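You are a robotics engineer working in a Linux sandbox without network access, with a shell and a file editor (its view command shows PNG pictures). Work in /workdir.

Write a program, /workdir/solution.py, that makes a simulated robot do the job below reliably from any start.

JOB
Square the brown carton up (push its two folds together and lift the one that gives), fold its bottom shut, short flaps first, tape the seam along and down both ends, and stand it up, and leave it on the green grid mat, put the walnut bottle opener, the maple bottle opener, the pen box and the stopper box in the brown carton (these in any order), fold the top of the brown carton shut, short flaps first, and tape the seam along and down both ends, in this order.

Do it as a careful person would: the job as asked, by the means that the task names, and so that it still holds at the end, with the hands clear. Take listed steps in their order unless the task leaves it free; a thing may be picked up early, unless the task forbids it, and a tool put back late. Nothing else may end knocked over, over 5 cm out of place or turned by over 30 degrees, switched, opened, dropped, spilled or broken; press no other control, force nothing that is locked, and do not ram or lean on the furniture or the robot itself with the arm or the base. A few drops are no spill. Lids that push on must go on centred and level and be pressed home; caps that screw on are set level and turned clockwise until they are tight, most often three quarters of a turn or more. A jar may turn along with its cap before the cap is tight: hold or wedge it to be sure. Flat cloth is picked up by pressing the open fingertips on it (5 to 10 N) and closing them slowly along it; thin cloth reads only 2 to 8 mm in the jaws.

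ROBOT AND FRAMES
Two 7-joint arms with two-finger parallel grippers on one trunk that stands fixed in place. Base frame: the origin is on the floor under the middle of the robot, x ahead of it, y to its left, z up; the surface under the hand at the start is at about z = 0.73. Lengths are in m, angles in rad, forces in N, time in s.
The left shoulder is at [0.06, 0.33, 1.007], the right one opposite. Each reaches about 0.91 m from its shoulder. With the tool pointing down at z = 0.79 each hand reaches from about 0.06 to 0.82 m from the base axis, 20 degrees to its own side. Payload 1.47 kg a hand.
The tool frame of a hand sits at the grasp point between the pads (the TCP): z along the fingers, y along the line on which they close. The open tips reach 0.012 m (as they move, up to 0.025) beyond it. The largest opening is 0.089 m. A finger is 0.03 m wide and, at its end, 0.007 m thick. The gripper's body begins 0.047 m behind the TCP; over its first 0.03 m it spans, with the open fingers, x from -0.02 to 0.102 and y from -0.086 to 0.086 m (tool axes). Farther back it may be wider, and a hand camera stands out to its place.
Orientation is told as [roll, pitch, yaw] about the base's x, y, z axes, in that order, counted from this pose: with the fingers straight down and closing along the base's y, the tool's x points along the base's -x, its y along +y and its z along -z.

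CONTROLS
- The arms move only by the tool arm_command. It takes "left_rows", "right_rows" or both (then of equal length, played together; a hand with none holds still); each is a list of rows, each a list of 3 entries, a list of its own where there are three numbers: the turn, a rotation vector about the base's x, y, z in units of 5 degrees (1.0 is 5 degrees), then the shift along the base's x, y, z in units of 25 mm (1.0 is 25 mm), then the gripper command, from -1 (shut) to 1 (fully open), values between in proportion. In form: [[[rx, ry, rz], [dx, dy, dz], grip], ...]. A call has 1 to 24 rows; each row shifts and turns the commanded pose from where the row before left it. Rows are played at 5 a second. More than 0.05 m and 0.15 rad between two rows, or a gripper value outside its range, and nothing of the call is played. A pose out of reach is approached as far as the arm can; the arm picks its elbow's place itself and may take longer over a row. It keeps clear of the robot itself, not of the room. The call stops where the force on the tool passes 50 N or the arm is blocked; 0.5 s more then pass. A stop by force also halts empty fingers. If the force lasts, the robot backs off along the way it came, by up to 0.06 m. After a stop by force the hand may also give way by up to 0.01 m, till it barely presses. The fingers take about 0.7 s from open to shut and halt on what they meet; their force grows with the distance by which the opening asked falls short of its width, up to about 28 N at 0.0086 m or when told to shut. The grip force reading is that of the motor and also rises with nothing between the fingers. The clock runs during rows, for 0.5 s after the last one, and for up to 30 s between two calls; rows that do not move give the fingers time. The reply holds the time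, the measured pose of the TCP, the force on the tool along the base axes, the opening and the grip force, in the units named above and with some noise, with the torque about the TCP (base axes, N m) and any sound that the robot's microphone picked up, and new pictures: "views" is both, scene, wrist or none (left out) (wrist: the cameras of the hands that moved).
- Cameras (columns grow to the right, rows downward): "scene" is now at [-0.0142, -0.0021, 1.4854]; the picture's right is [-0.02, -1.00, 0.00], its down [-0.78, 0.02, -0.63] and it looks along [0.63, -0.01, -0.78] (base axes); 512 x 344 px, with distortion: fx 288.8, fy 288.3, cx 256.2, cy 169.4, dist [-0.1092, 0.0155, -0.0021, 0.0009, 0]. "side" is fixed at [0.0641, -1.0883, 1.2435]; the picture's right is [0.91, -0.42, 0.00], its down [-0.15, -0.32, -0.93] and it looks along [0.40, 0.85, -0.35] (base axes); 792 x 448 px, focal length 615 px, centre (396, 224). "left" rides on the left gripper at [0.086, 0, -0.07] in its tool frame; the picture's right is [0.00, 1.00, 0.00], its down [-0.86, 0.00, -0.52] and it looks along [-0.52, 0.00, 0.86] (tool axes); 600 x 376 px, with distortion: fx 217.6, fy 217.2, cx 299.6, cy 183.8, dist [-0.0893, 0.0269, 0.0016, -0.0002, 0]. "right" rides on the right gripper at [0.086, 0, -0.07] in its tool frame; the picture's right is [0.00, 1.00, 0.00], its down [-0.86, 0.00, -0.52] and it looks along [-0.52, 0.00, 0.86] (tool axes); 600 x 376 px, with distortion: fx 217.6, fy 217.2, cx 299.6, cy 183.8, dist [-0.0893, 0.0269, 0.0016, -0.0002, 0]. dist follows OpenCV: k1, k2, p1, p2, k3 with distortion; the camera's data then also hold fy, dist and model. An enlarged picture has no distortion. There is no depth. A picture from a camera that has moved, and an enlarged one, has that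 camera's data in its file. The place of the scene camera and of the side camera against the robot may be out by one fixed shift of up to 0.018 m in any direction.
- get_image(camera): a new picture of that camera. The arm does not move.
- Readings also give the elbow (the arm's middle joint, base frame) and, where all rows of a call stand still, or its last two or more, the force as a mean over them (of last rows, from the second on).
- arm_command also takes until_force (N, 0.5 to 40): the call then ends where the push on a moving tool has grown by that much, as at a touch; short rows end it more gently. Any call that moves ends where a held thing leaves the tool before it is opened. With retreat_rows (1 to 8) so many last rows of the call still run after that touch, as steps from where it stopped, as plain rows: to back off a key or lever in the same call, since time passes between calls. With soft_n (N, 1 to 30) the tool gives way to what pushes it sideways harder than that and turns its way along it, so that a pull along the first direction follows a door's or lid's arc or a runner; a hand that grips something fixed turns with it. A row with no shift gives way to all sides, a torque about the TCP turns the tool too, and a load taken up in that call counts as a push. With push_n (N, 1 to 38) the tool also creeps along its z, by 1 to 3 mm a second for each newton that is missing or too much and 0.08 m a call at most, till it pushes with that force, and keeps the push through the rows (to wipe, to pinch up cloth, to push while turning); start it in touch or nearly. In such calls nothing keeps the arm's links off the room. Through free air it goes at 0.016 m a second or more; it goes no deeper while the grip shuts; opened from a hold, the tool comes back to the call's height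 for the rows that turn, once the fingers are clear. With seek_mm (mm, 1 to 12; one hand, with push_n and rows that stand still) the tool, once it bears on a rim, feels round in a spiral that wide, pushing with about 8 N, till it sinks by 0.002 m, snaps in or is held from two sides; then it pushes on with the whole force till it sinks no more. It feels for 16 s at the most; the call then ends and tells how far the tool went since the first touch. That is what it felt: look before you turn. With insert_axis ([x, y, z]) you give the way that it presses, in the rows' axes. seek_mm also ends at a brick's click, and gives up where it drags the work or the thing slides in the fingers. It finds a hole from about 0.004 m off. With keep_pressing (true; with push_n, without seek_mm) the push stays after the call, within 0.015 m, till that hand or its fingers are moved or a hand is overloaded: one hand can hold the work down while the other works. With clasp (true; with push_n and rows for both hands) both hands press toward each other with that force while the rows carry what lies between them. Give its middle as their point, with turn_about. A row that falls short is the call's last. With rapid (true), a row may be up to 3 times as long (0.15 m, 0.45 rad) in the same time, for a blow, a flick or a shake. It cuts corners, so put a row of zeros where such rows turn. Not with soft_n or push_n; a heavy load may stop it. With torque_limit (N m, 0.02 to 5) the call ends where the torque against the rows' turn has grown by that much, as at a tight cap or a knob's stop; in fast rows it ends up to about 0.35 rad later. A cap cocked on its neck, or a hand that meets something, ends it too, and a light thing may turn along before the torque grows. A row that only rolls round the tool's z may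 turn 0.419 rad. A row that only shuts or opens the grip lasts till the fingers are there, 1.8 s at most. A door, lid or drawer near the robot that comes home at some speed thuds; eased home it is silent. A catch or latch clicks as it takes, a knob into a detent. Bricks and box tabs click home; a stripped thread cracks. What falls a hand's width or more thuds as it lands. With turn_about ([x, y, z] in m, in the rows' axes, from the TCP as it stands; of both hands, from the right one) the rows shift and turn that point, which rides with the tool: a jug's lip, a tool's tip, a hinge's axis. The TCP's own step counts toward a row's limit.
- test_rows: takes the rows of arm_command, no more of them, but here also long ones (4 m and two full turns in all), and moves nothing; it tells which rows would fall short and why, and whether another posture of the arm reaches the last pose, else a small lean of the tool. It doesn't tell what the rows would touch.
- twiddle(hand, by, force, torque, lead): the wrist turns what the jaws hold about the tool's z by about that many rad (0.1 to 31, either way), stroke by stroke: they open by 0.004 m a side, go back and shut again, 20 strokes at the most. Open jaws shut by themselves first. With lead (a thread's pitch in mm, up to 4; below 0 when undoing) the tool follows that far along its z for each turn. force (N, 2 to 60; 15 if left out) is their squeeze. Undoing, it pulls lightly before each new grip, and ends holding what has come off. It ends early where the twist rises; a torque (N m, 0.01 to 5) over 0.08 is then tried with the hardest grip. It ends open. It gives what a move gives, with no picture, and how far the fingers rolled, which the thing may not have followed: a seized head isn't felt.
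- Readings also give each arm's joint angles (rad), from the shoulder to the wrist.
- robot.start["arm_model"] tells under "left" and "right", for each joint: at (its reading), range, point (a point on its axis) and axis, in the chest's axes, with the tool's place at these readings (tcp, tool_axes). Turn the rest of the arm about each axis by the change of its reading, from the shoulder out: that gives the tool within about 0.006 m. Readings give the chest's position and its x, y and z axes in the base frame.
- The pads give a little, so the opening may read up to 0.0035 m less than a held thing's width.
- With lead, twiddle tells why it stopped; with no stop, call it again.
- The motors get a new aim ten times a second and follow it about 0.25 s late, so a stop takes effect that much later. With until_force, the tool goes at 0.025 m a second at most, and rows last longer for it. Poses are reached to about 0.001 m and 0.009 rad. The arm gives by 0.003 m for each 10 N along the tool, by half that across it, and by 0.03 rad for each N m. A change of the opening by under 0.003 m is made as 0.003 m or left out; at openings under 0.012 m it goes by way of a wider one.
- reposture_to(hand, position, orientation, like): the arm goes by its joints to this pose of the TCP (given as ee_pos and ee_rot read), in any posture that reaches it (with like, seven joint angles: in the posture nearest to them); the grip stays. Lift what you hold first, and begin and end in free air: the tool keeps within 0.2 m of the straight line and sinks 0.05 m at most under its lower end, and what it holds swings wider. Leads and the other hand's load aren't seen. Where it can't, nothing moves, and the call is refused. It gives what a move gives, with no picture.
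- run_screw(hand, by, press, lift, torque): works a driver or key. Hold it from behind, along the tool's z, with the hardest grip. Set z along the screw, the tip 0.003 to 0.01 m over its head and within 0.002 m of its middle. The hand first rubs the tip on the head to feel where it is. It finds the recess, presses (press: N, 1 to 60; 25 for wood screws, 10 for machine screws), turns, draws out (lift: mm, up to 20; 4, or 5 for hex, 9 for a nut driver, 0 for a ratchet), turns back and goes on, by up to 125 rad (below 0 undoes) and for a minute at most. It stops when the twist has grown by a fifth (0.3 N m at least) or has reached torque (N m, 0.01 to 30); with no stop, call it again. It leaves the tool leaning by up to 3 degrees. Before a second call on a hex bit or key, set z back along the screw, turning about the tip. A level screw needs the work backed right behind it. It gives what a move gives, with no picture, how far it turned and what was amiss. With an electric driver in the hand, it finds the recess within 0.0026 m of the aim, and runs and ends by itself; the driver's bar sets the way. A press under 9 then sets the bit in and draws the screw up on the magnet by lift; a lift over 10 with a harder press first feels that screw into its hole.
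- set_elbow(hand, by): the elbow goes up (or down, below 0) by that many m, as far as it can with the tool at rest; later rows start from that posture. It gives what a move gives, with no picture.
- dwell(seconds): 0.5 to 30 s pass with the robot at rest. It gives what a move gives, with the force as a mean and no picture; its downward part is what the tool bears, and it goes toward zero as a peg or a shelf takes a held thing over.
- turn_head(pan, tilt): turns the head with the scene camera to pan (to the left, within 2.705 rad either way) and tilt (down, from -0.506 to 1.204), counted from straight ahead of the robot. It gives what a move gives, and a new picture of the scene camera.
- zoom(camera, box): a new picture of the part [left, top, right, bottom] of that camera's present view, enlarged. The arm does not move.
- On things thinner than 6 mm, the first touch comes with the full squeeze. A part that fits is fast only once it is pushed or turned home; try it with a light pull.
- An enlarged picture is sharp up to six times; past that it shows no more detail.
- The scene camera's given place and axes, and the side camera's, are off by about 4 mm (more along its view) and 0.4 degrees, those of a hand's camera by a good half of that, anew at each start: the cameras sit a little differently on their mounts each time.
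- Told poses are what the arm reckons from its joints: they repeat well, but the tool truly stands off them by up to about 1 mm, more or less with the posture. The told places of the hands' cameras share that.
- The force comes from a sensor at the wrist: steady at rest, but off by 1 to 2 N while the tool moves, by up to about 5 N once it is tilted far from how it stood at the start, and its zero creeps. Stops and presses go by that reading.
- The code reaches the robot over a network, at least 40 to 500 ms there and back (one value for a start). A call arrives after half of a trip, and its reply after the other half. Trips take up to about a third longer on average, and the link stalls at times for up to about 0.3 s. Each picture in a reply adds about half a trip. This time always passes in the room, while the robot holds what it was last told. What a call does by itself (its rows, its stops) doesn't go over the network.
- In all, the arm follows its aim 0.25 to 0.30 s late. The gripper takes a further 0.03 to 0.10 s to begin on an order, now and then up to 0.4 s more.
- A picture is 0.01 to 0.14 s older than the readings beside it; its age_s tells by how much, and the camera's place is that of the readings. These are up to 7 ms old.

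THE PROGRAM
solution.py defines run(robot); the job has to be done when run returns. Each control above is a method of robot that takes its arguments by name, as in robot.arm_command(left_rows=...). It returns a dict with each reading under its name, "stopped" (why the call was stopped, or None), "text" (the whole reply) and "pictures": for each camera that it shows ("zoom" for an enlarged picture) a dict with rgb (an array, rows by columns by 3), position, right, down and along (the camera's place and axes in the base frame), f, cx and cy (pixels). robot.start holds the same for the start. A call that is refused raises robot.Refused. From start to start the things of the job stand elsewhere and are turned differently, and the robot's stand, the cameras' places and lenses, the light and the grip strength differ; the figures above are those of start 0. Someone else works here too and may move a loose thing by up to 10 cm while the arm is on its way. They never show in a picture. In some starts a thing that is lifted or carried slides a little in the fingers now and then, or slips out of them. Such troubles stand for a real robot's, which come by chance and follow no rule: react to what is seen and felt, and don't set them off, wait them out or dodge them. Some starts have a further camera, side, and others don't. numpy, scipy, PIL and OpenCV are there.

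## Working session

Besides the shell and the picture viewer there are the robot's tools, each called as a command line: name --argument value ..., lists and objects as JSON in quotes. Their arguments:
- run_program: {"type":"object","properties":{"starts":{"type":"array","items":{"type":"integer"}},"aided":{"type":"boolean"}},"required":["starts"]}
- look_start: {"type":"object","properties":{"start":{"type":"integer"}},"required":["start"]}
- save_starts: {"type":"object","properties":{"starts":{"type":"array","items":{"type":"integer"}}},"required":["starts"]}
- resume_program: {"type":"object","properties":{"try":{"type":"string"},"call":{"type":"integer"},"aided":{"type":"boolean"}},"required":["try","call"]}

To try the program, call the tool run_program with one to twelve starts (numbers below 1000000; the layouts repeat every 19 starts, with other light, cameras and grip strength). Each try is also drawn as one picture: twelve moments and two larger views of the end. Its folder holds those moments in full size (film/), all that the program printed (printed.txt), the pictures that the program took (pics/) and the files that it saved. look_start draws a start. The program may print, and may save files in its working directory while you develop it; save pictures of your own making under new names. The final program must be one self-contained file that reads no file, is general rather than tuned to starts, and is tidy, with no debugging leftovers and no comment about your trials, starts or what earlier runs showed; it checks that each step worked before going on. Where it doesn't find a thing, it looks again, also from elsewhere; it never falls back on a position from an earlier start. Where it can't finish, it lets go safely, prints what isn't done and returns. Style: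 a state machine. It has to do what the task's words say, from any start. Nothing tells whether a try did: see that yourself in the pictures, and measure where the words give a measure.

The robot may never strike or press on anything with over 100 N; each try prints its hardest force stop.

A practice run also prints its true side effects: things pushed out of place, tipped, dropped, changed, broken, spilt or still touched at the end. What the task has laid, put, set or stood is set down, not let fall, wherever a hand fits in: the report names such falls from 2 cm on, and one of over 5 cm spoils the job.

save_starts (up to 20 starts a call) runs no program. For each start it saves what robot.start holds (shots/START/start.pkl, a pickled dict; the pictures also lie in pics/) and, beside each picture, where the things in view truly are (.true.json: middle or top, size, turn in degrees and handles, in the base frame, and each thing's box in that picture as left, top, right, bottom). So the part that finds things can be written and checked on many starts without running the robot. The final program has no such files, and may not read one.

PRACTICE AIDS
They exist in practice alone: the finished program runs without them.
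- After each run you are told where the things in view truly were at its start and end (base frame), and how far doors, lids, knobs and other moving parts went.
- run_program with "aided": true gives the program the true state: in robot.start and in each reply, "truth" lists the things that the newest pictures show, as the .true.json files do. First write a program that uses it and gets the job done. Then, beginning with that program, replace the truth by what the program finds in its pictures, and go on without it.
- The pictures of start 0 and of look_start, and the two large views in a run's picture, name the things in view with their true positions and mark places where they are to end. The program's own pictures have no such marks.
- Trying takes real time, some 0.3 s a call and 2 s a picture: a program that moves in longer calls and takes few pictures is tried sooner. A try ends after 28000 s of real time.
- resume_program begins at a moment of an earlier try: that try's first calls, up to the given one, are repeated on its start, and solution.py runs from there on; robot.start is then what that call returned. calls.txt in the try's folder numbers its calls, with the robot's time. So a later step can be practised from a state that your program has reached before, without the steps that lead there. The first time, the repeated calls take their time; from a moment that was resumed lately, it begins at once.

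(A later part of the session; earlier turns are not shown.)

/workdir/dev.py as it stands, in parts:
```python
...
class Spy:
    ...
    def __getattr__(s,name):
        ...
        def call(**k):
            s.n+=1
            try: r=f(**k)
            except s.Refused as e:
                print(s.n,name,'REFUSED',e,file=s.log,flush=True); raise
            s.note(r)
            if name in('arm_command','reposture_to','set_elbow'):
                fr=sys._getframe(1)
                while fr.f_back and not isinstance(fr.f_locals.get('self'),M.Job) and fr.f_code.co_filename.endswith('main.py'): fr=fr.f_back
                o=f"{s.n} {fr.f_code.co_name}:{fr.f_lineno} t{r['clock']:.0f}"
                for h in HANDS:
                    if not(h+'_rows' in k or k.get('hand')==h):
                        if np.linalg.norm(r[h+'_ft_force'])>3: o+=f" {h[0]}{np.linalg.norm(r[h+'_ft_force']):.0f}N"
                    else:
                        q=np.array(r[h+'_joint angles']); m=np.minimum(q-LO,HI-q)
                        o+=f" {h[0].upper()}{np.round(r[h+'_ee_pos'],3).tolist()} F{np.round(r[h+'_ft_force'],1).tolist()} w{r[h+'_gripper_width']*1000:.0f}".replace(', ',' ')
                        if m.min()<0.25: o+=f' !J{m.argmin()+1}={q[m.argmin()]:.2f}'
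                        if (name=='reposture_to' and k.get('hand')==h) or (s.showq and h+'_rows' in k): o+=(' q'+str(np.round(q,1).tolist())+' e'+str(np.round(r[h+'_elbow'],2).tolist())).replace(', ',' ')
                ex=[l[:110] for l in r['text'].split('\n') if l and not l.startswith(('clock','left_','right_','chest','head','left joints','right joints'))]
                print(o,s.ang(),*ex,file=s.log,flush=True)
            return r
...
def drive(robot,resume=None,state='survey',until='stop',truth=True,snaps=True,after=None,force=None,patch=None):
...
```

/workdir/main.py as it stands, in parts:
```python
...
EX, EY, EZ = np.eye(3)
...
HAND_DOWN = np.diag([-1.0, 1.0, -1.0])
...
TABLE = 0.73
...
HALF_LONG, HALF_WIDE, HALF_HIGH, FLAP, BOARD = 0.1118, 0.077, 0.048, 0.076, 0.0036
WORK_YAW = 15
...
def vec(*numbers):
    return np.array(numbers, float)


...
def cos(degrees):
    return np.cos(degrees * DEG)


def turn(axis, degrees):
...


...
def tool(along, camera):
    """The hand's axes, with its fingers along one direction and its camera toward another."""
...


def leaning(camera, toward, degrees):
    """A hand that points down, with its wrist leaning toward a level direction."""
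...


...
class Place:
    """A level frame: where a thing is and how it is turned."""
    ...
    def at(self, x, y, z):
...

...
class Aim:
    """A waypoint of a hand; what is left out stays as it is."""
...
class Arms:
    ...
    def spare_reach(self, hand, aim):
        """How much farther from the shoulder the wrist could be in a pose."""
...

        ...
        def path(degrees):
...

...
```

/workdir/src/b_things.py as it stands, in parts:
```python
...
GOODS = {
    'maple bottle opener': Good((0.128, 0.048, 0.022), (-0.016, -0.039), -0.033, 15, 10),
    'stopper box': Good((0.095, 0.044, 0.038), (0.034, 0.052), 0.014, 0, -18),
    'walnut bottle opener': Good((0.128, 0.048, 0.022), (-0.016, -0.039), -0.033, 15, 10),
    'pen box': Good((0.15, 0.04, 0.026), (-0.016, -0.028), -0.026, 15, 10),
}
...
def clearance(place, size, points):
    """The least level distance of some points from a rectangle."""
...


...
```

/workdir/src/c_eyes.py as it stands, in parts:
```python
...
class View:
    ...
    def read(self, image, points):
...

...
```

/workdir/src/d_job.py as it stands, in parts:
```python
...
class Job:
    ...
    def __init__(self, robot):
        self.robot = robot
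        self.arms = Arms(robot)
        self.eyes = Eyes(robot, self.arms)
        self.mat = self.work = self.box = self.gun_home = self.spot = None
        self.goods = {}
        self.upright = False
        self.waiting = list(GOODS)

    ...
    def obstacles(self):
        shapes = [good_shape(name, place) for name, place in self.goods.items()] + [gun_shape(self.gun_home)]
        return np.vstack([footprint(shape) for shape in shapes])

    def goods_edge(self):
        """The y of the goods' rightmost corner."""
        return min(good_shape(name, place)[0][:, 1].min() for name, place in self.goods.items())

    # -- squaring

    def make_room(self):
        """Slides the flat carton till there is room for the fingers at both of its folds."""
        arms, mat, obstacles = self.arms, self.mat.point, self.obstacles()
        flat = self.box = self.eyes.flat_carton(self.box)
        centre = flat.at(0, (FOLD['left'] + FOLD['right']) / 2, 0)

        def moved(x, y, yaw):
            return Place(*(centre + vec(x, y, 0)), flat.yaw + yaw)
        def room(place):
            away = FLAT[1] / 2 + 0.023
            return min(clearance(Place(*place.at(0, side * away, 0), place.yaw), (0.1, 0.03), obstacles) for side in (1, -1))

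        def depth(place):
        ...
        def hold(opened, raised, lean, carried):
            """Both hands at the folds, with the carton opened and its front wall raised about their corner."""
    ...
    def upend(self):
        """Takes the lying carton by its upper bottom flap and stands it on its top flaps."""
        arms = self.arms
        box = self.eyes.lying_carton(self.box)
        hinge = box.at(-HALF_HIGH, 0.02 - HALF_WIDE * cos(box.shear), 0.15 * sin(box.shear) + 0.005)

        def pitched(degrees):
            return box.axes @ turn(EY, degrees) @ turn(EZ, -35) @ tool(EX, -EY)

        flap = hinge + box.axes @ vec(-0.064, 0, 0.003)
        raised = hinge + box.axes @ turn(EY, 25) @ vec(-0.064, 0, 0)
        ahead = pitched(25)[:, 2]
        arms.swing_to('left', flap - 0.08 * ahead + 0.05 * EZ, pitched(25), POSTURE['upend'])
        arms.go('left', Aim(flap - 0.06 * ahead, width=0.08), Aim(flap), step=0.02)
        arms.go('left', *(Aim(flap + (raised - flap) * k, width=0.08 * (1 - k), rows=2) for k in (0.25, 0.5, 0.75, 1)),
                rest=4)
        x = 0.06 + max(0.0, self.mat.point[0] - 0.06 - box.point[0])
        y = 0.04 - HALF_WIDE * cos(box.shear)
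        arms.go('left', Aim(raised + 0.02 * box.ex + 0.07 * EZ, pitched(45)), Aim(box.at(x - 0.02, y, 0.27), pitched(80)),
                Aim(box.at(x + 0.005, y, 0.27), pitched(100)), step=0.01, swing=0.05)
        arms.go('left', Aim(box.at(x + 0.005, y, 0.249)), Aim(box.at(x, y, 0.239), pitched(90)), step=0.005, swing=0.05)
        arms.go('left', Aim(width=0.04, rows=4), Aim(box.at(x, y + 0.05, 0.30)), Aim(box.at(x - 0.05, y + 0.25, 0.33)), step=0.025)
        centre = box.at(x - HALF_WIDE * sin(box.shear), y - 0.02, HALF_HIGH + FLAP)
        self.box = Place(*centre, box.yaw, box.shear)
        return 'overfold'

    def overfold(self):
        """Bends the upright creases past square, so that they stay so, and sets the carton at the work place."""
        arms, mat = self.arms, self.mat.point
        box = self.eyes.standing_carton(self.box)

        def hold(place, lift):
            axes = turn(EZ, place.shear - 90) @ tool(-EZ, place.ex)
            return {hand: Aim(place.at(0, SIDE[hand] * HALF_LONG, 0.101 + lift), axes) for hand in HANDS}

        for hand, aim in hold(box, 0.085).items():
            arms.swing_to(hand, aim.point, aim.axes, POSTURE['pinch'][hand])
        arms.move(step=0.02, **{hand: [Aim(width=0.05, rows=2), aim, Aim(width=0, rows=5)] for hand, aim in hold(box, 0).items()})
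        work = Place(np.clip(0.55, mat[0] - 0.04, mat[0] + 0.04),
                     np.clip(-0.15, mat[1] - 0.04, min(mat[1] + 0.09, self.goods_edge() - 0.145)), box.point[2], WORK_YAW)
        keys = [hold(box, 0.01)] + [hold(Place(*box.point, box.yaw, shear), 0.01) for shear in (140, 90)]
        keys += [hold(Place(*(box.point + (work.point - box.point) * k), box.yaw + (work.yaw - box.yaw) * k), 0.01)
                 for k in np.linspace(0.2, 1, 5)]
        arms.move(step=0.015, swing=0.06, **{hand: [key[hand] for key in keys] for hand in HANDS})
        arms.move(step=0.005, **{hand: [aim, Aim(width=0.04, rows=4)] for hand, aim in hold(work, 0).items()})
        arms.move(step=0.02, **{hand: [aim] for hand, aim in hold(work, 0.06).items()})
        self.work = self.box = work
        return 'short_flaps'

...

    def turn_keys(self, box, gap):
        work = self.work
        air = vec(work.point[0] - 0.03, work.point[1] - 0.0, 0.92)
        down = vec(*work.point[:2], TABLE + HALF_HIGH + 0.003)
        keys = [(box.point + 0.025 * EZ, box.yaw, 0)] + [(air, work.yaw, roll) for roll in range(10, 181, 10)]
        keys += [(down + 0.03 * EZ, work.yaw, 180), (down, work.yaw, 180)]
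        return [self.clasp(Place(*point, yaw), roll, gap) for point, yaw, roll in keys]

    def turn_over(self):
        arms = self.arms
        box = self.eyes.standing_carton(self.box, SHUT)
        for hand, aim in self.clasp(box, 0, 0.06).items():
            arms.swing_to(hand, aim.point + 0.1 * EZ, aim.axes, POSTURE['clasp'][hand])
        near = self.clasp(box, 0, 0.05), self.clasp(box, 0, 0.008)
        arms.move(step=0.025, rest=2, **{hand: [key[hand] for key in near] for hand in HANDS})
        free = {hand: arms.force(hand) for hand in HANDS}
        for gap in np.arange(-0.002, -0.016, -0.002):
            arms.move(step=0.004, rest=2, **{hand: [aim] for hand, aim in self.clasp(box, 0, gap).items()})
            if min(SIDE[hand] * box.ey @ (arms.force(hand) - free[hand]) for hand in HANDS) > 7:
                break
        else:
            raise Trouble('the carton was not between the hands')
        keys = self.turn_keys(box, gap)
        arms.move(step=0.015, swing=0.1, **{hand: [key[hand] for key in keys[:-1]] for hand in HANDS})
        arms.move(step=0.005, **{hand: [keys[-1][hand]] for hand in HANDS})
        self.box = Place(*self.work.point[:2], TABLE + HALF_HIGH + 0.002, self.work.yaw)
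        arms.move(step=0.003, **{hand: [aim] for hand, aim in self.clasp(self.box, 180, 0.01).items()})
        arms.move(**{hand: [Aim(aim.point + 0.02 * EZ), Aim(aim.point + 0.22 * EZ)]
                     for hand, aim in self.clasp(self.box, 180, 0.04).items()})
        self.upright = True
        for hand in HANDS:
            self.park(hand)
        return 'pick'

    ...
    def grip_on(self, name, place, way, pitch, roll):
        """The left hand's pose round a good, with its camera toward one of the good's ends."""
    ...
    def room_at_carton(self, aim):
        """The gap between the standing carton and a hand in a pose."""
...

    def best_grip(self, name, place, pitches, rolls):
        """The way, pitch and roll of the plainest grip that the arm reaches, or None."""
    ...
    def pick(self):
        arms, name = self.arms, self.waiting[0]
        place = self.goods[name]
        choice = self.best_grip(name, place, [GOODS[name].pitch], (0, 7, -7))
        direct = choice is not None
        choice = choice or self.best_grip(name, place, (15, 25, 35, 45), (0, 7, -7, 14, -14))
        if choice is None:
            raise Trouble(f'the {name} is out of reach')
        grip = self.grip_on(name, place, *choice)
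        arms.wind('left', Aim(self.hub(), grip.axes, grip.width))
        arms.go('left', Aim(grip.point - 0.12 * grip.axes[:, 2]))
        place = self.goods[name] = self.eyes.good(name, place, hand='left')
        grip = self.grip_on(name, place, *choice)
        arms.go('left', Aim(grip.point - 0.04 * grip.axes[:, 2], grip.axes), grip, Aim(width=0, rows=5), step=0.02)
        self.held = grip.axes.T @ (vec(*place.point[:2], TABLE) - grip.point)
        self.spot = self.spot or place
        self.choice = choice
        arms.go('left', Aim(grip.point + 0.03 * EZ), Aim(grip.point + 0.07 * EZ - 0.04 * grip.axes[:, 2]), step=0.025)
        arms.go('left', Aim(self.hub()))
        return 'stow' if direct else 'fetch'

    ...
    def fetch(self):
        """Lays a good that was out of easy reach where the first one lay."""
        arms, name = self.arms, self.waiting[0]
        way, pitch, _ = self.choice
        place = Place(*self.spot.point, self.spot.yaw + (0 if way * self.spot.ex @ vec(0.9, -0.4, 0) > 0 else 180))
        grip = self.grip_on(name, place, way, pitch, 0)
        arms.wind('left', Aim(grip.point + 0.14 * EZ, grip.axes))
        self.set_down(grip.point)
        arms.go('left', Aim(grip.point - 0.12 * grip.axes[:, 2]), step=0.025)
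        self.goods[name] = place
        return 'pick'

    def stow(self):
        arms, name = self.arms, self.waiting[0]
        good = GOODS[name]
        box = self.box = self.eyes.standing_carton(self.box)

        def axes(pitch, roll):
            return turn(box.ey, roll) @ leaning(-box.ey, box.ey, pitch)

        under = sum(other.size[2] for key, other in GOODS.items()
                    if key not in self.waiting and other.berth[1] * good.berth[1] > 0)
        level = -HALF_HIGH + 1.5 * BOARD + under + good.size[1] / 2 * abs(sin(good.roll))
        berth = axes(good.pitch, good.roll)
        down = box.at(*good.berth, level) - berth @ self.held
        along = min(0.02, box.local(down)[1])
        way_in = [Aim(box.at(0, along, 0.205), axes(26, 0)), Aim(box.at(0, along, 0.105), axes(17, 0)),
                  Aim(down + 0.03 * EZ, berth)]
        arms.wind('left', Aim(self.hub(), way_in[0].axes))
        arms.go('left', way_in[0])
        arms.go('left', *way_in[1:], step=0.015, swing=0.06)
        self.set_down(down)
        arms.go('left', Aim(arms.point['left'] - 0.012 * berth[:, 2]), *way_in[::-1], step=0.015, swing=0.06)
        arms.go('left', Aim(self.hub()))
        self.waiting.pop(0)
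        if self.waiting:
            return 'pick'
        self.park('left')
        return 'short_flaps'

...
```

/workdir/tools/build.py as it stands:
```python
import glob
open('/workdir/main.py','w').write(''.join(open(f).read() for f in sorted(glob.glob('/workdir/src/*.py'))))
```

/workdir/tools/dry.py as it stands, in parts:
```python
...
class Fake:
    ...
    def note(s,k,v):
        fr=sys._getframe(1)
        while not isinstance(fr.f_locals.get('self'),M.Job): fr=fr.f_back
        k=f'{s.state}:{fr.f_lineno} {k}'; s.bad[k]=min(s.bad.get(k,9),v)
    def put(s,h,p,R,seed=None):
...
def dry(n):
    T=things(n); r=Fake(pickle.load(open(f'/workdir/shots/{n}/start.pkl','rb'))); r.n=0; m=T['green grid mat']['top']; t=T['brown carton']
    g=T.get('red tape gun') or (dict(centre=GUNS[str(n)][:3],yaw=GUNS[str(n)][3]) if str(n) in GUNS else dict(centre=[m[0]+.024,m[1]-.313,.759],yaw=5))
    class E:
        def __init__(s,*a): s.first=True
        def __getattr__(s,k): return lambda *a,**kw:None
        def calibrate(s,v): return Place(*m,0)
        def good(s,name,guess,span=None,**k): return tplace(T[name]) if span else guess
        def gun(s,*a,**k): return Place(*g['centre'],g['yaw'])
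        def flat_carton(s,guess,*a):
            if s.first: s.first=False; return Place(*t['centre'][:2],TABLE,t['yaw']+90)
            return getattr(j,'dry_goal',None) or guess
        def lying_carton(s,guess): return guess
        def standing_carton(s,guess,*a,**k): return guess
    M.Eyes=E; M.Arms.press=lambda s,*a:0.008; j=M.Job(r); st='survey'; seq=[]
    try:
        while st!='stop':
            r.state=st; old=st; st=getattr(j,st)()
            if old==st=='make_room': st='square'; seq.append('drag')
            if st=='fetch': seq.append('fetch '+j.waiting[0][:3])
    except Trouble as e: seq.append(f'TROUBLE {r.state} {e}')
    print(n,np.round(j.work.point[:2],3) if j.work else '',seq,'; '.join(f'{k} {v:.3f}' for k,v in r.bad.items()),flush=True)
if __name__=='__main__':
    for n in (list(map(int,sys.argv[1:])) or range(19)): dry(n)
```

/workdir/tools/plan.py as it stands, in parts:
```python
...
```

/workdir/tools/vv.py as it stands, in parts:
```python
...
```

```bash
cd /workdir && python3 - <<'EOF'
p='/workdir/src/d_job.py'; s=open(p).read()
def rep(a,b):
    global s
    assert s.count(a)==1,(a,s.count(a)); s=s.replace(a,b)
rep("""            return min(clearance(Place(*place.at(0, side * away, 0), place.yaw), (0.1, 0.03), obstacles) for side in (1, -1))
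""","""            gaps = [clearance(Place(*place.at(0, side * away, 0), place.yaw), (0.1, 0.03), obstacles) for side in (1, -1)]
            return min(*gaps, arms.spare_reach('left', Aim(place.at(0, away, 0.17), HAND_DOWN)))
""")
rep("box.at(-HALF_HIGH, 0.02 - HALF_WIDE","box.at(-HALF_HIGH, 0.04 - HALF_WIDE")
rep("turn(EZ, -35) @ tool(EX, -EY)","turn(EZ, -42) @ tool(EX, -EY)")
rep("""        x = 0.06 + max(0.0, self.mat.point[0] - 0.06 - box.point[0])
        y = 0.04 - HALF_WIDE * cos(box.shear)
""","""        x = 0.06 + max(self.mat.point[0] - 0.085, min(box.point[0], 0.55)) - box.point[0]
        y = 0.06 - HALF_WIDE * cos(box.shear)
""")
rep("y - 0.02, HALF_HIGH + FLAP)","y - 0.04, HALF_HIGH + FLAP)")
rep("axes = turn(EZ, place.shear - 90) @ tool(-EZ, place.ex)","axes = turn(EZ, place.shear - 90) @ leaning(place.ex, -place.ex, 15)")
rep("""        work = Place(np.clip(0.55, mat[0] - 0.04, mat[0] + 0.04),
                     np.clip(-0.15, mat[1] - 0.04, min(mat[1] + 0.09, self.goods_edge() - 0.145)), box.point[2], WORK_YAW)
        keys = [hold(box, 0.01)] + [hold(Place(*box.point, box.yaw, shear), 0.01) for shear in (140, 90)]
        keys += [hold(Place(*(box.point + (work.point - box.point) * k), box.yaw + (work.yaw - box.yaw) * k), 0.01)
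""","""        work = self.work_place(0.06, box.point[2])
        near = box.point - 0.02 * EX
        keys = [hold(box, 0.01)] + [hold(Place(*near, box.yaw, shear), 0.01) for shear in (140, 90)]
        keys += [hold(Place(*(near + (work.point - near) * k), box.yaw + (work.yaw - box.yaw) * k), 0.01)
""")
rep("""        arms, mat = self.arms, self.mat.point
        box = self.eyes.standing_carton(self.box)
""","""        arms = self.arms
        box = self.eyes.standing_carton(self.box)
""")
rep("self.work = self.box = work","self.box = work")
rep("self.mat = self.work = self.box","self.mat = self.box")
rep("""    # -- squaring
""","""    def work_place(self, slack, z):
        \"\"\"Where both hands reach the carton best, at most some way before the middle of the mat, and clear of the goods.\"\"\"
        x, y, _ = self.mat.point
        return Place(np.clip(0.55, x - slack, x + 0.04),
                     np.clip(-0.15, y - 0.04, min(y + 0.09, self.goods_edge() - 0.145)), z, WORK_YAW)

    # -- squaring
""")
rep("""    def turn_keys(self, box, gap):
        work = self.work
        air = vec(work.point[0] - 0.03, work.point[1] - 0.0, 0.92)
        down = vec(*work.point[:2], TABLE + HALF_HIGH + 0.003)
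""","""    def turn_keys(self, box, work, gap):
        air, down = vec(work.point[0] - 0.03, work.point[1], 0.92), work.point + 0.001 * EZ
""")
rep("        keys = self.turn_keys(box, gap)\n","        self.box = self.work_place(0.042, TABLE + HALF_HIGH + 0.002)\n        keys = self.turn_keys(box, self.box, gap)\n")
rep("        self.box = Place(*self.work.point[:2], TABLE + HALF_HIGH + 0.002, self.work.yaw)\n","")
rep("""        direct = choice is not None
        choice = choice or self.best_grip(name, place, (15, 25, 35, 45), (0, 7, -7, 14, -14))
""","""        direct = choice is not None and (place is self.spot or self.room_at_carton(self.grip_on(name, place, *choice)) > 0)
        if not direct:
            choice = self.best_grip(name, place, (15, 25, 35, 45), (0, 7, -7, 14, -14))
""")
rep("        self.goods[name] = place\n        return 'pick'","        self.goods[name] = self.spot = place\n        return 'pick'")
open(p,'w').write(s)
p='/workdir/tools/dry.py'; s=open(p).read()
s=s.replace("k=f'{s.state}:{fr.f_lineno} {k}'","J=fr.f_locals['self']; k=f\"{s.state}{J.waiting[0][:3] if s.state in('stow','pick') else '^'*J.upright}:{fr.f_lineno} {k}\"")
s=s.replace("np.round(j.work.point[:2],3) if j.work else ''","np.round(j.box.point[:2],3)").replace("for k,v in r.bad.items())","for k,v in r.bad.items() if 'reach' in k or '-v' in sys.argv)").replace("map(int,sys.argv[1:])","map(int,[a for a in sys.argv[1:] if a!='-v'])")
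open(p,'w').write(s)
p='/workdir/dev.py'; s=open(p).read()
s=s.replace("ex=[l[:110] for l","ex=[l[:260] if 'reach' in l else l[:90] for l")
open(p,'w').write(s)
EOF
python3 tools/build.py; tools/py tools/dry.py
```

```text
0 [ 0.55 -0.15] [] 
1 [ 0.55 -0.15] [] 
2 [ 0.596 -0.192] ['drag', 'fetch sto'] square:812 lreach -0.003; square:844 lreach -0.008; upend:871 lreach -0.010; upend:873 lreach -0.007; last_end:1035 lreach 0.006; put_gun:1056 lreach 0.004; stowmap:1209 lreach -0.007; stowmap:1175 lreach -0.006; stowmap:1176 lreach -0.006; stowmap:1177 lreach -0.006; stowmap:1211 lreach -0.007; picksto:1161 lreach 0.005; picksto:1165 lreach 0.002; stowwal:1209 lreach -0.008; stowwal:1175 lreach -0.007; stowwal:1176 lreach -0.007; stowwal:1177 lreach -0.006; stowwal:1211 lreach -0.008; stowpen:1209 lreach -0.007; stowpen:1175 lreach -0.005; stowpen:1176 lreach -0.004; stowpen:1177 lreach -0.004; stowpen:1211 lreach -0.007
3 [ 0.55 -0.15] [] 
4 [ 0.55 -0.1 ] [] 
5 [ 0.55 -0.15] [] 
6 [ 0.55 -0.15] ['fetch sto'] 
7 [ 0.596 -0.15 ] ['drag'] 
8 [ 0.55 -0.15] [] 
9 [ 0.55  -0.179] [] upend:871 lreach 0.007
10 [ 0.528 -0.1  ] ['drag'] 
11 [ 0.55 -0.1 ] [] picksto:1158 lreach 0.005; picksto:1165 lreach 0.007
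12 [ 0.55 -0.17] ['fetch sto'] 
13 [ 0.55 -0.15] ['fetch sto'] 
14 [ 0.55 -0.15] ['drag'] 
15 [ 0.55 -0.15] ['fetch sto'] 
16 [ 0.55 -0.15] ['drag', 'fetch sto'] pickpen:1158 lreach 0.005; pickpen:1165 lreach 0.006
17 [ 0.55  -0.165] [] 
18 [ 0.596 -0.15 ] ['fetch pen'] 
```

```bash
cd /workdir && sed -i 's/(-0.016, -0.039), -0.033, 15, 10)/(-0.016, -0.039), -0.011, 25, 10)/; s/(-0.016, -0.028), -0.026, 15, 10)/(-0.016, -0.028), 0.0, 25, 10)/' src/b_things.py && sed -i 's/turn(EZ, -42) @ tool(EX, -EY)/turn(EZ, -45) @ tool(EX, -EY)/; s/y = 0.06 - HALF_WIDE \* cos(box.shear)/y = 0.07 - HALF_WIDE * cos(box.shear)/; s/Aim(box.at(0, along, 0.205), axes(26, 0)), Aim(box.at(0, along, 0.105), axes(17, 0))/Aim(box.at(0, along, 0.205), axes(30, 0)), Aim(box.at(0, along, 0.105), axes(max(17, good.pitch), 0))/' src/d_job.py && python3 tools/build.py && tools/py tools/dry.py | grep -v '\[\] $'
cat > solution.py <<'EOF'
import sys; sys.path.insert(0,'/workdir')
from dev import *
def run(robot): drive(robot,snaps=False)
EOF
```

```text
2 [ 0.596 -0.192] ['drag', 'fetch sto'] square:812 lreach -0.003; square:844 lreach -0.008; upend:871 lreach 0.003; upend:873 lreach 0.006; last_end:1035 lreach 0.006; put_gun:1056 lreach 0.004; picksto:1161 lreach 0.005; picksto:1165 lreach 0.002
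6 [ 0.55 -0.15] ['fetch sto'] 
7 [ 0.596 -0.15 ] ['drag'] 
10 [ 0.528 -0.1  ] ['drag'] 
11 [ 0.55 -0.1 ] [] picksto:1158 lreach 0.005; picksto:1165 lreach 0.007
12 [ 0.55 -0.17] ['fetch sto'] 
13 [ 0.55 -0.15] ['fetch sto'] 
14 [ 0.55 -0.15] ['drag'] 
15 [ 0.55 -0.15] ['fetch sto'] 
16 [ 0.55 -0.15] ['drag', 'fetch sto'] pickpen:1158 lreach 0.006; pickpen:1165 lreach 0.008
18 [ 0.596 -0.15 ] ['fetch pen'] 
```

run_program --starts '[2]' --aided true

```text
start 2: the program ran to its end; ended at 704 s after 270 calls; force stops 0; side effects: tape gun is still touched; picture: runs/045_start2/film.png
truly, at the start (base frame, m): brown carton middle [0.638, -0.185, 0.732], turned -90.0 degrees; green grid mat top [0.638, -0.26, 0.73], turned -90.0 degrees; walnut bottle opener middle [0.573, 0.005, 0.741], turned -90.0 degrees; brown carton inside top [0.596, -0.185, 0.808], turned -90.0 degrees; maple bottle opener middle [0.601, 0.136, 0.741], turned 178.0 degrees; pen box middle [0.745, 0.128, 0.743], turned 96.0 degrees; stopper box middle [0.705, -0.003, 0.749], turned 33.0 degrees; brown carton left bottom flap middle [0.556, -0.15, 0.738], turned to 0.0 degrees (shut 90.0, open 0.0); brown carton front bottom flap middle [0.552, -0.185, 0.732], turned to 0.0 degrees (shut 90.0, open 0.0); brown carton back bottom flap middle [0.552, -0.335, 0.741], turned to 0.0 degrees (shut 90.0, open 0.0); brown carton right bottom flap middle [0.556, -0.37, 0.734], turned to -0.0 degrees (shut 90.0, open 0.0); brown carton left wall middle [0.638, -0.15, 0.738], turned to 2.0 degrees (shut 90.0, open 0.0); brown carton back wall middle [0.638, -0.335, 0.741], turned to 178.0 degrees (shut 90.0, open 0.0); brown carton right wall middle [0.638, -0.37, 0.734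], turned to 2.0 degrees (shut 90.0, open 0.0); brown carton left top flap middle [0.72, -0.15, 0.738], turned to 0.0 degrees (shut 90.0, open 0.0); brown carton front top flap middle [0.724, -0.185, 0.732], turned to 0.0 degrees (shut 90.0, open 0.0)
truly, at the end (base frame, m): brown carton middle [0.676, -0.172, 0.78], turned -75.0 degrees; green grid mat top [0.638, -0.26, 0.73], turned -90.0 degrees; walnut bottle opener middle [0.561, 0.039, 0.741], turned -90.0 degrees; brown carton inside top [0.602, -0.191, 0.738], turned -75.0 degrees; maple bottle opener middle [0.602, -0.239, 0.748], turned -169.0 degrees; pen box middle [0.589, -0.222, 0.772], turned 14.0 degrees; stopper box middle [0.624, -0.134, 0.756], turned -76.0 degrees; red tape gun middle [0.569, -0.059, 0.971], turned -76.0 degrees; brown carton left top flap middle [0.583, -0.12, 0.824], turned to 90.0 degrees (shut 90.0, open 0.0); brown carton left wall middle [0.574, -0.083, 0.78], turned to 89.7 degrees (shut 90.0, open 0.0); brown carton back top flap middle [0.564, -0.202, 0.828], turned to 90.3 degrees (shut 90.0, open 0.0); brown carton front top flap middle [0.639, -0.182, 0.828], turned to 90.3 degrees (shut 90.0, open 0.0); brown carton left bottom flap middle [0.583, -0.12, 0.735], turned to 89.7 degrees (shut 90.0, open 0.0); brown carton back wall middle [0.528, -0.211, 0.78], turned to 90.3 degrees (shut 90.0, open 0.0); brown carton right top flap middle [0.62, -0.263, 0.824], turned to 90.0 degrees (shut 90.0, open 0.0); brown carton back bottom flap middle [0.564, -0.202, 0.732], turned to 90.0 degrees (shut 90.0, open 0.0)
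truly, parts that move: brown carton left bottom flap turns from 90 (shut) to 0 (open) degrees: 0 at the start, -0.1 to 90 on the way, 89.7 at the end; brown carton front bottom flap turns from 90 (shut) to 0 (open) degrees: 0 at the start, 0 to 90.3 on the way, 90 at the end; brown carton back bottom flap turns from 90 (shut) to 0 (open) degrees: 0 at the start, -14.5 to 90.3 on the way, 90 at the end; brown carton right bottom flap turns from 90 (shut) to 0 (open) degrees: -0 at the start, -0.6 to 91 on the way, 89.7 at the end; brown carton left wall turns from 90 (shut) to 0 (open) degrees: 2 at the start, 2 to 135 on the way, 89.7 at the end; brown carton back wall turns from 90 (shut) to 0 (open) degrees: 178 at the start, 45 to 178 on the way, 90.3 at the end; brown carton right wall turns from 90 (shut) to 0 (open) degrees: 2 at the start, 2 to 135 on the way, 89.8 at the end; brown carton left top flap turns from 90 (shut) to 0 (open) degrees: 0 at the start, -1.3 to 90.8 on the way, 90 at the end
0:survey 16:make_room 27:make_room 28:square 48:upend 56:overfold 65:short_flaps 74:long_flaps 82:shut 87:take_gun 93:first_end 109:seam 113:last_end 119:down_end 126:put_gun 134:turn_over 149:pick 155:stow 164:pick 170:fetch 175:pick 181:stow 190:pick 197:stow 206:pick 212:stow 222:short_flaps 231:long_flaps 239:shut 244:take_gun 249:first_end 265:seam TROUBLE the right hand fell short by 0.088 m
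real 908
```

```bash
cd /workdir && tools/lg | grep "see\|cal\|reach\|REFUSED\|stopped in\|!J" | grep -v "as much as" | sed 's/F\[[^]]*\]//g; s/ c\[.*y-[0-9.]* t[0-9]*//' | cut -c1-230; echo; tools/lg | awk '$1>=93 && $1<=126 || $1>=249' | grep -v "^ \|^=" | sed 's/ [a-z][a-z][0-9-]\+?\?//g' | cut -c1-150
```

```text
   cal [ 0.3 -0.1] -0.05 {'s': [-6.9, -5.0, 9.4, -1.8, -2.2, 4.4], 'l': [2.1, 1.2, -0.9, 0.0, -3.6, 0.5], 'r': [-1.4, -1.2, -4.3, 3.0, -2.5, 1.6]}
   see maple bottle opener scene 1 q0.87 [] err [-0.3 -0.3] -0.1 sh90
   see stopper box scene 1 q1.00 [] err [ 1.3 -0.3] -0.6 sh90
   see walnut bottle opener scene 1 q0.99 [] err [ 0.5 -0.1] -0.0 sh90
   see pen box scene 1 q1.00 [] err [1.2 0.1] -0.4 sh90
   see tape gun scene 1 q0.83 [] err [ 1.1 -0.5] -0.0 sh90
   see flat carton scene 1 q0.86 [] err [ 1.6 -0.3] 0.0 sh2
25 make_room:804 t40 R[0.618 -0.271 0.834]  w79  stopped in row 3 (right hand): the held thing left the tool; the commanded pose is now the
   see flat carton scene 1 q0.87 [] err [ 1.1 -0.3] -0.2 sh2
   see flat carton left 1 q0.67 [] err [-0.1 -2.4] -0.2 sh2
   see opened carton scene 1 q0.88 [57] err [ 1.6 -0.3] -0.0 sh57
51 upend:866 t105 L[0.447 -0.225 0.864]  w80 !J5=-2.85 
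52 upend:867 t108 L[0.453 -0.225 0.888]  w4 !J5=-2.85 bb-14 lw43
   see standing carton scene 1 q0.87 [59, 0, 0, -2, 7] err [ 1.1 -0.4] 0.7 sh58
   see standing carton scene 1 q0.90 [90, -1, 1, -2, -1] err [0.8 0.2] -0.1 sh90
   see standing carton scene 1 q0.95 [90, 33, 55, 30, 56] err [ 1.2 -0.4] -0.2 sh90
   see tape gun right 2 q0.68 [] err [0.4 1. ] 0.4 sh90
113 seam:1026 t286 R[0.521 0.054 1.026]  w22 !J6=-1.52 bb90 fb90 lb89 lw89 rb90 heard: rip, rip, rip, rip
120 down_end:1041 t304 l12N R[0.515 0.084 0.991]  w22 !J6=-1.54 bb90 bt2 fb90 lb89 lw89 rb89
121 down_end:1043 t306 l11N R[0.514 0.082 0.993]  w22 !J6=-1.54 bb90 fb90 lb89 lw89 rb89 heard: rip
122 down_end:1043 t307 l11N R[0.515 0.081 0.993]  w22 !J6=-1.54 bb90 fb90 lb89 lw89 rb89
123 down_end:1044 t310 l11N R[0.515 0.081 0.958]  w22 !J6=-1.56  heard: rip
124 down_end:1046 t312 l11N R[0.525 0.036 1.01]  w22 !J6=-1.51 bb90 fb90 lb89 lw89 rb89
125 down_end:1046 t314 l11N R[0.531 0.012 1.028]  w22 !J6=-1.49  heard: snap
126 down_end:1051 t317 l11N R[0.514 0.093 1.059]  w22 !J6=-1.43 
   see standing carton scene 1 q0.92 [90, 90, 90, 90, 90] err [ 0.4 -0.3] -0.1 sh90
142 turn_over:1102 t367 L[0.532 -0.058 0.914]  w60 R[0.6 -0.325 0.914]  w58 bb90 fb90 lb89 lw89 rb89 stopped in row 9 (right hand): the held thing left t
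   see maple bottle opener left 1 q1.00 [] err [-1.   1.4] 0.1 sh90
   see standing carton scene 1 q0.94 [90, 0, -1, 0, 1] err [ 1.4 -0.7] -0.1 sh90
   see stopper box left 1 q0.58 [] err [-0.2  0.5] 0.2 sh90
   see stopper box left 1 q1.00 [] err [0.1 2.1] -0.1 sh90
   see standing carton scene 1 q0.94 [90, -1, -1, 0, 1] err [ 0.9 -0.3] -0.2 sh90
   see walnut bottle opener left 1 q0.91 [] err [-1.   0.2] -0.1 sh90
196 pick:1166 t503 L[0.556 0.085 0.935]  w0  heard: thud stopped in row 4 (left hand): the held thing left the tool; the commanded pose is now the 
   see standing carton scene 1 q0.96 [90, -1, -1, 0, 1] err [ 1.2 -0.2] -0.1 sh90
   see pen box left 1 q0.75 [] err [-0.8  0.7] -0.6 sh90
   see standing carton scene 1 q0.97 [90, -1, -1, 0, 1] err [ 1.2 -0.2] -0.1 sh90
   see standing carton scene 1 q0.96 [90, -1, -1, 0, 1] err [ 1.  -0.2] -0.1 sh90
   see standing carton scene 1 q0.92 [90, 33, 56, 33, 56] err [0.7 0. ] 0.0 sh90
   see tape gun right 1 q0.68 [] err [0.3 1.2] 0.1 sh90
268 seam:1026 t701 R[0.564 -0.063 1.012]  w22 !J1=3.03  heard: rip, rip, rip, rip
269 seam:1026 t704 R[0.551 -0.01 0.992]  w22 !J1=3.06  right hand out of reach, approached as far as the arm can: row 9 (row 9: joint 1, 6 at its end (1 is at the shoulder); short by 0.006 m and 0.017 rad

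93 take_gun:997 t229 l13N R[0.61 -0.594 0.863] F[0.5 -0.3 -4.2] w22 
94 first_end:1004 t231 l13N R[0.581 -0.61 1.0] F[0.2 -0.1 -4.5] w22 c[0.508, -0.222, 0.854] y-78.0 t90
95 first_end:1005 t237 l13N R[0.62 -0.61 1.095] F[-3.2 1.5 -6.7] w22 
96 first_end:1005 t238 l13N R[0.621 -0.61 1.1] F[-3.8 1.6 -7.0] w22 
97 first_end:1006 t241 l13N R[0.643 -0.508 1.002] F[-2.7 1.5 -7.3] w22 
98 first_end:1007 t243 l13N R[0.638 -0.486 0.994] F[-2.4 1.6 -7.8] w22 
99 first_end:1009 t244 l13N R[0.638 -0.482 0.993] F[-3.0 1.4 -7.7] w22 
100 first_end:1009 t246 l13N R[0.637 -0.478 0.994] F[-2.6 1.4 -7.9] w22 
101 first_end:1009 t248 l12N R[0.636 -0.476 0.994] F[-1.9 -0.6 -7.6] w22 
102 first_end:1009 t249 l13N R[0.635 -0.475 0.994] F[-2.2 -2.3 -7.6] w22  heard: rip
103 first_end:1011 t255 l13N R[0.622 -0.412 1.091] F[-2.7 1.8 -7.7] w22  heard: rip
104 first_end:1011 t261 l13N R[0.599 -0.304 1.117] F[-2.9 1.8 -7.6] w22 
105 first_end:1011 t262 l13N R[0.599 -0.299 1.117] F[-2.8 1.8 -7.5] w22 
106 first_end:1014 t264 l13N R[0.598 -0.299 1.116] F[-2.6 1.5 -7.4] w22 
107 first_end:1014 t265 l13N R[0.598 -0.299 1.114] F[-2.7 1.5 -7.5] w22 
108 first_end:1014 t267 l13N R[0.599 -0.299 1.114] F[-3.0 2.3 -1.8] w22  heard: rip
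109 first_end:1016 t270 l13N R[0.586 -0.246 1.114] F[-2.3 1.0 -0.5] w22  heard: rip, rip
110 seam:1021 t272 L[0.566 -0.129 0.943] F[-0.8 0.0 -0.6] w40 r3N c[0.507, -0.222, 0.854] y-78.0 t90
111 seam:1022 t275 L[0.552 0.331 1.2] F[-0.8 0.0 -0.5] w45 r3N 
112 seam:1026 t281 R[0.549 -0.075 1.086] F[-3.0 1.4 -1.2] w22  heard: rip, rip, rip, rip
113 seam:1026 t286 R[0.521 0.054 1.026] F[-2.8 2.3 -2.5] w22 !J6=-1.52 c[0.507, -0.222, 0.854] y-78.0 t90 heard: rip, rip, rip, rip
114 last_end:1035 t292 L[0.59 -0.21 0.935] F[-0.8 0.0 -0.6] w45 r4N c[0.507, -0.222, 0.854] y-78.0 t90
115 last_end:1036 t293 L[0.59 -0.21 0.931] F[-0.4 0.1 -0.4] w45 r4N 
116 last_end:1036 t295 L[0.59 -0.21 0.93] F[-1.3 0.7 2.3] w45 r4N 
117 last_end:1036 t296 L[0.59 -0.21 0.93] F[-1.9 0.9 6.3] w45 r4N 
118 last_end:1036 t298 L[0.59 -0.21 0.93] F[-2.6 2.5 9.4] w46 r5N c[0.508, -0.222, 0.854] y-78.0 t90
119 last_end:1036 t299 L[0.591 -0.21 0.929] F[-3.4 3.0 11.4] w46 r5N 
120 down_end:1041 t304 l12N R[0.515 0.084 0.991] F[-3.0 2.3 -7.9] w22 !J6=-1.54 c[0.509, -0.222, 0.854] y-78.0 t90
121 down_end:1043 t306 l11N R[0.514 0.082 0.993] F[-3.3 5.3 -7.4] w22 !J6=-1.54 c[0.509, -0.222, 0.854] y-78.0 t90 heard: rip
122 down_end:1043 t307 l11N R[0.515 0.081 0.993] F[-3.6 6.8 -7.3] w22 !J6=-1.54 c[0.509, -0.223, 0.854] y-78.0 t90
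123 down_end:1044 t310 l11N R[0.515 0.081 0.958] F[-3.5 5.8 -7.6] w22 !J6=-1.56  heard: rip
124 down_end:1046 t312 l11N R[0.525 0.036 1.01] F[-3.2 4.0 -8.0] w22 !J6=-1.51 c[0.509, -0.224, 0.854] y-78.0 t90
125 down_end:1046 t314 l11N R[0.531 0.012 1.028] F[-2.9 5.3 -9.2] w22 !J6=-1.49  heard: snap
126 down_end:1051 t317 l11N R[0.514 0.093 1.059] F[-2.7 2.2 -7.9] w22 !J6=-1.43 
249 take_gun:997 t648 l15N R[0.611 -0.595 0.864] F[0.3 0.1 -4.8] w22 
250 first_end:1004 t650 l15N R[0.582 -0.591 0.999] F[0.2 0.1 -5.3] w22 
251 first_end:1005 t657 l15N R[0.619 -0.591 1.096] F[-3.5 1.8 -7.1] w22 
252 first_end:1005 t658 l15N R[0.621 -0.591 1.099] F[-3.7 1.6 -6.9] w22 
253 first_end:1006 t661 l15N R[0.676 -0.49 0.928] F[-2.1 1.6 -7.9] w22 
254 first_end:1007 t663 l15N R[0.671 -0.469 0.919] F[-2.4 1.5 -8.1] w22 
255 first_end:1009 t664 l14N R[0.67 -0.465 0.919] F[-2.4 1.6 -7.9] w22 
256 first_end:1009 t666 l15N R[0.668 -0.461 0.919] F[-2.3 1.8 -7.6] w22 
257 first_end:1009 t667 l15N R[0.668 -0.458 0.92] F[-1.6 -0.7 -7.4] w22 
258 first_end:1009 t669 l15N R[0.667 -0.457 0.919] F[-1.2 -2.3 -7.3] w22  heard: rip
259 first_end:1011 t674 l14N R[0.65 -0.396 1.017] F[-2.6 1.7 -8.0] w22  heard: rip
260 first_end:1011 t680 l14N R[0.623 -0.289 1.043] F[-1.8 1.7 -8.0] w22 
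261 first_end:1011 t682 l14N R[0.622 -0.284 1.043] F[-2.2 1.9 -8.1] w22 
262 first_end:1014 t683 l14N R[0.621 -0.284 1.041] F[-2.3 2.0 -7.9] w22 
263 first_end:1014 t685 l14N R[0.622 -0.284 1.04] F[-2.0 2.0 -6.3] w22 
264 first_end:1014 t686 l14N R[0.622 -0.284 1.04] F[-2.2 1.7 -2.0] w22  heard: rip
265 first_end:1016 t690 l14N R[0.608 -0.232 1.04] F[-2.2 0.9 -0.8] w22  heard: rip, rip
266 seam:1021 t691 L[0.582 -0.113 0.871] F[-0.5 0.0 -0.5] w39 
267 seam:1022 t695 L[0.549 0.33 1.2] F[-0.4 -0.6 -0.4] w45 
268 seam:1026 t701 R[0.564 -0.063 1.012] F[-2.2 1.6 -2.6] w22 !J1=3.03  heard: rip, rip, rip, rip
269 seam:1026 t704 R[0.551 -0.01 0.992] F[-2.1 1.4 -3.7] w22 !J1=3.06  right hand out of reach, approached as far as the arm can: row 9 (row 9: joint 
TROUBLE the right hand fell short by 0.088 m
```

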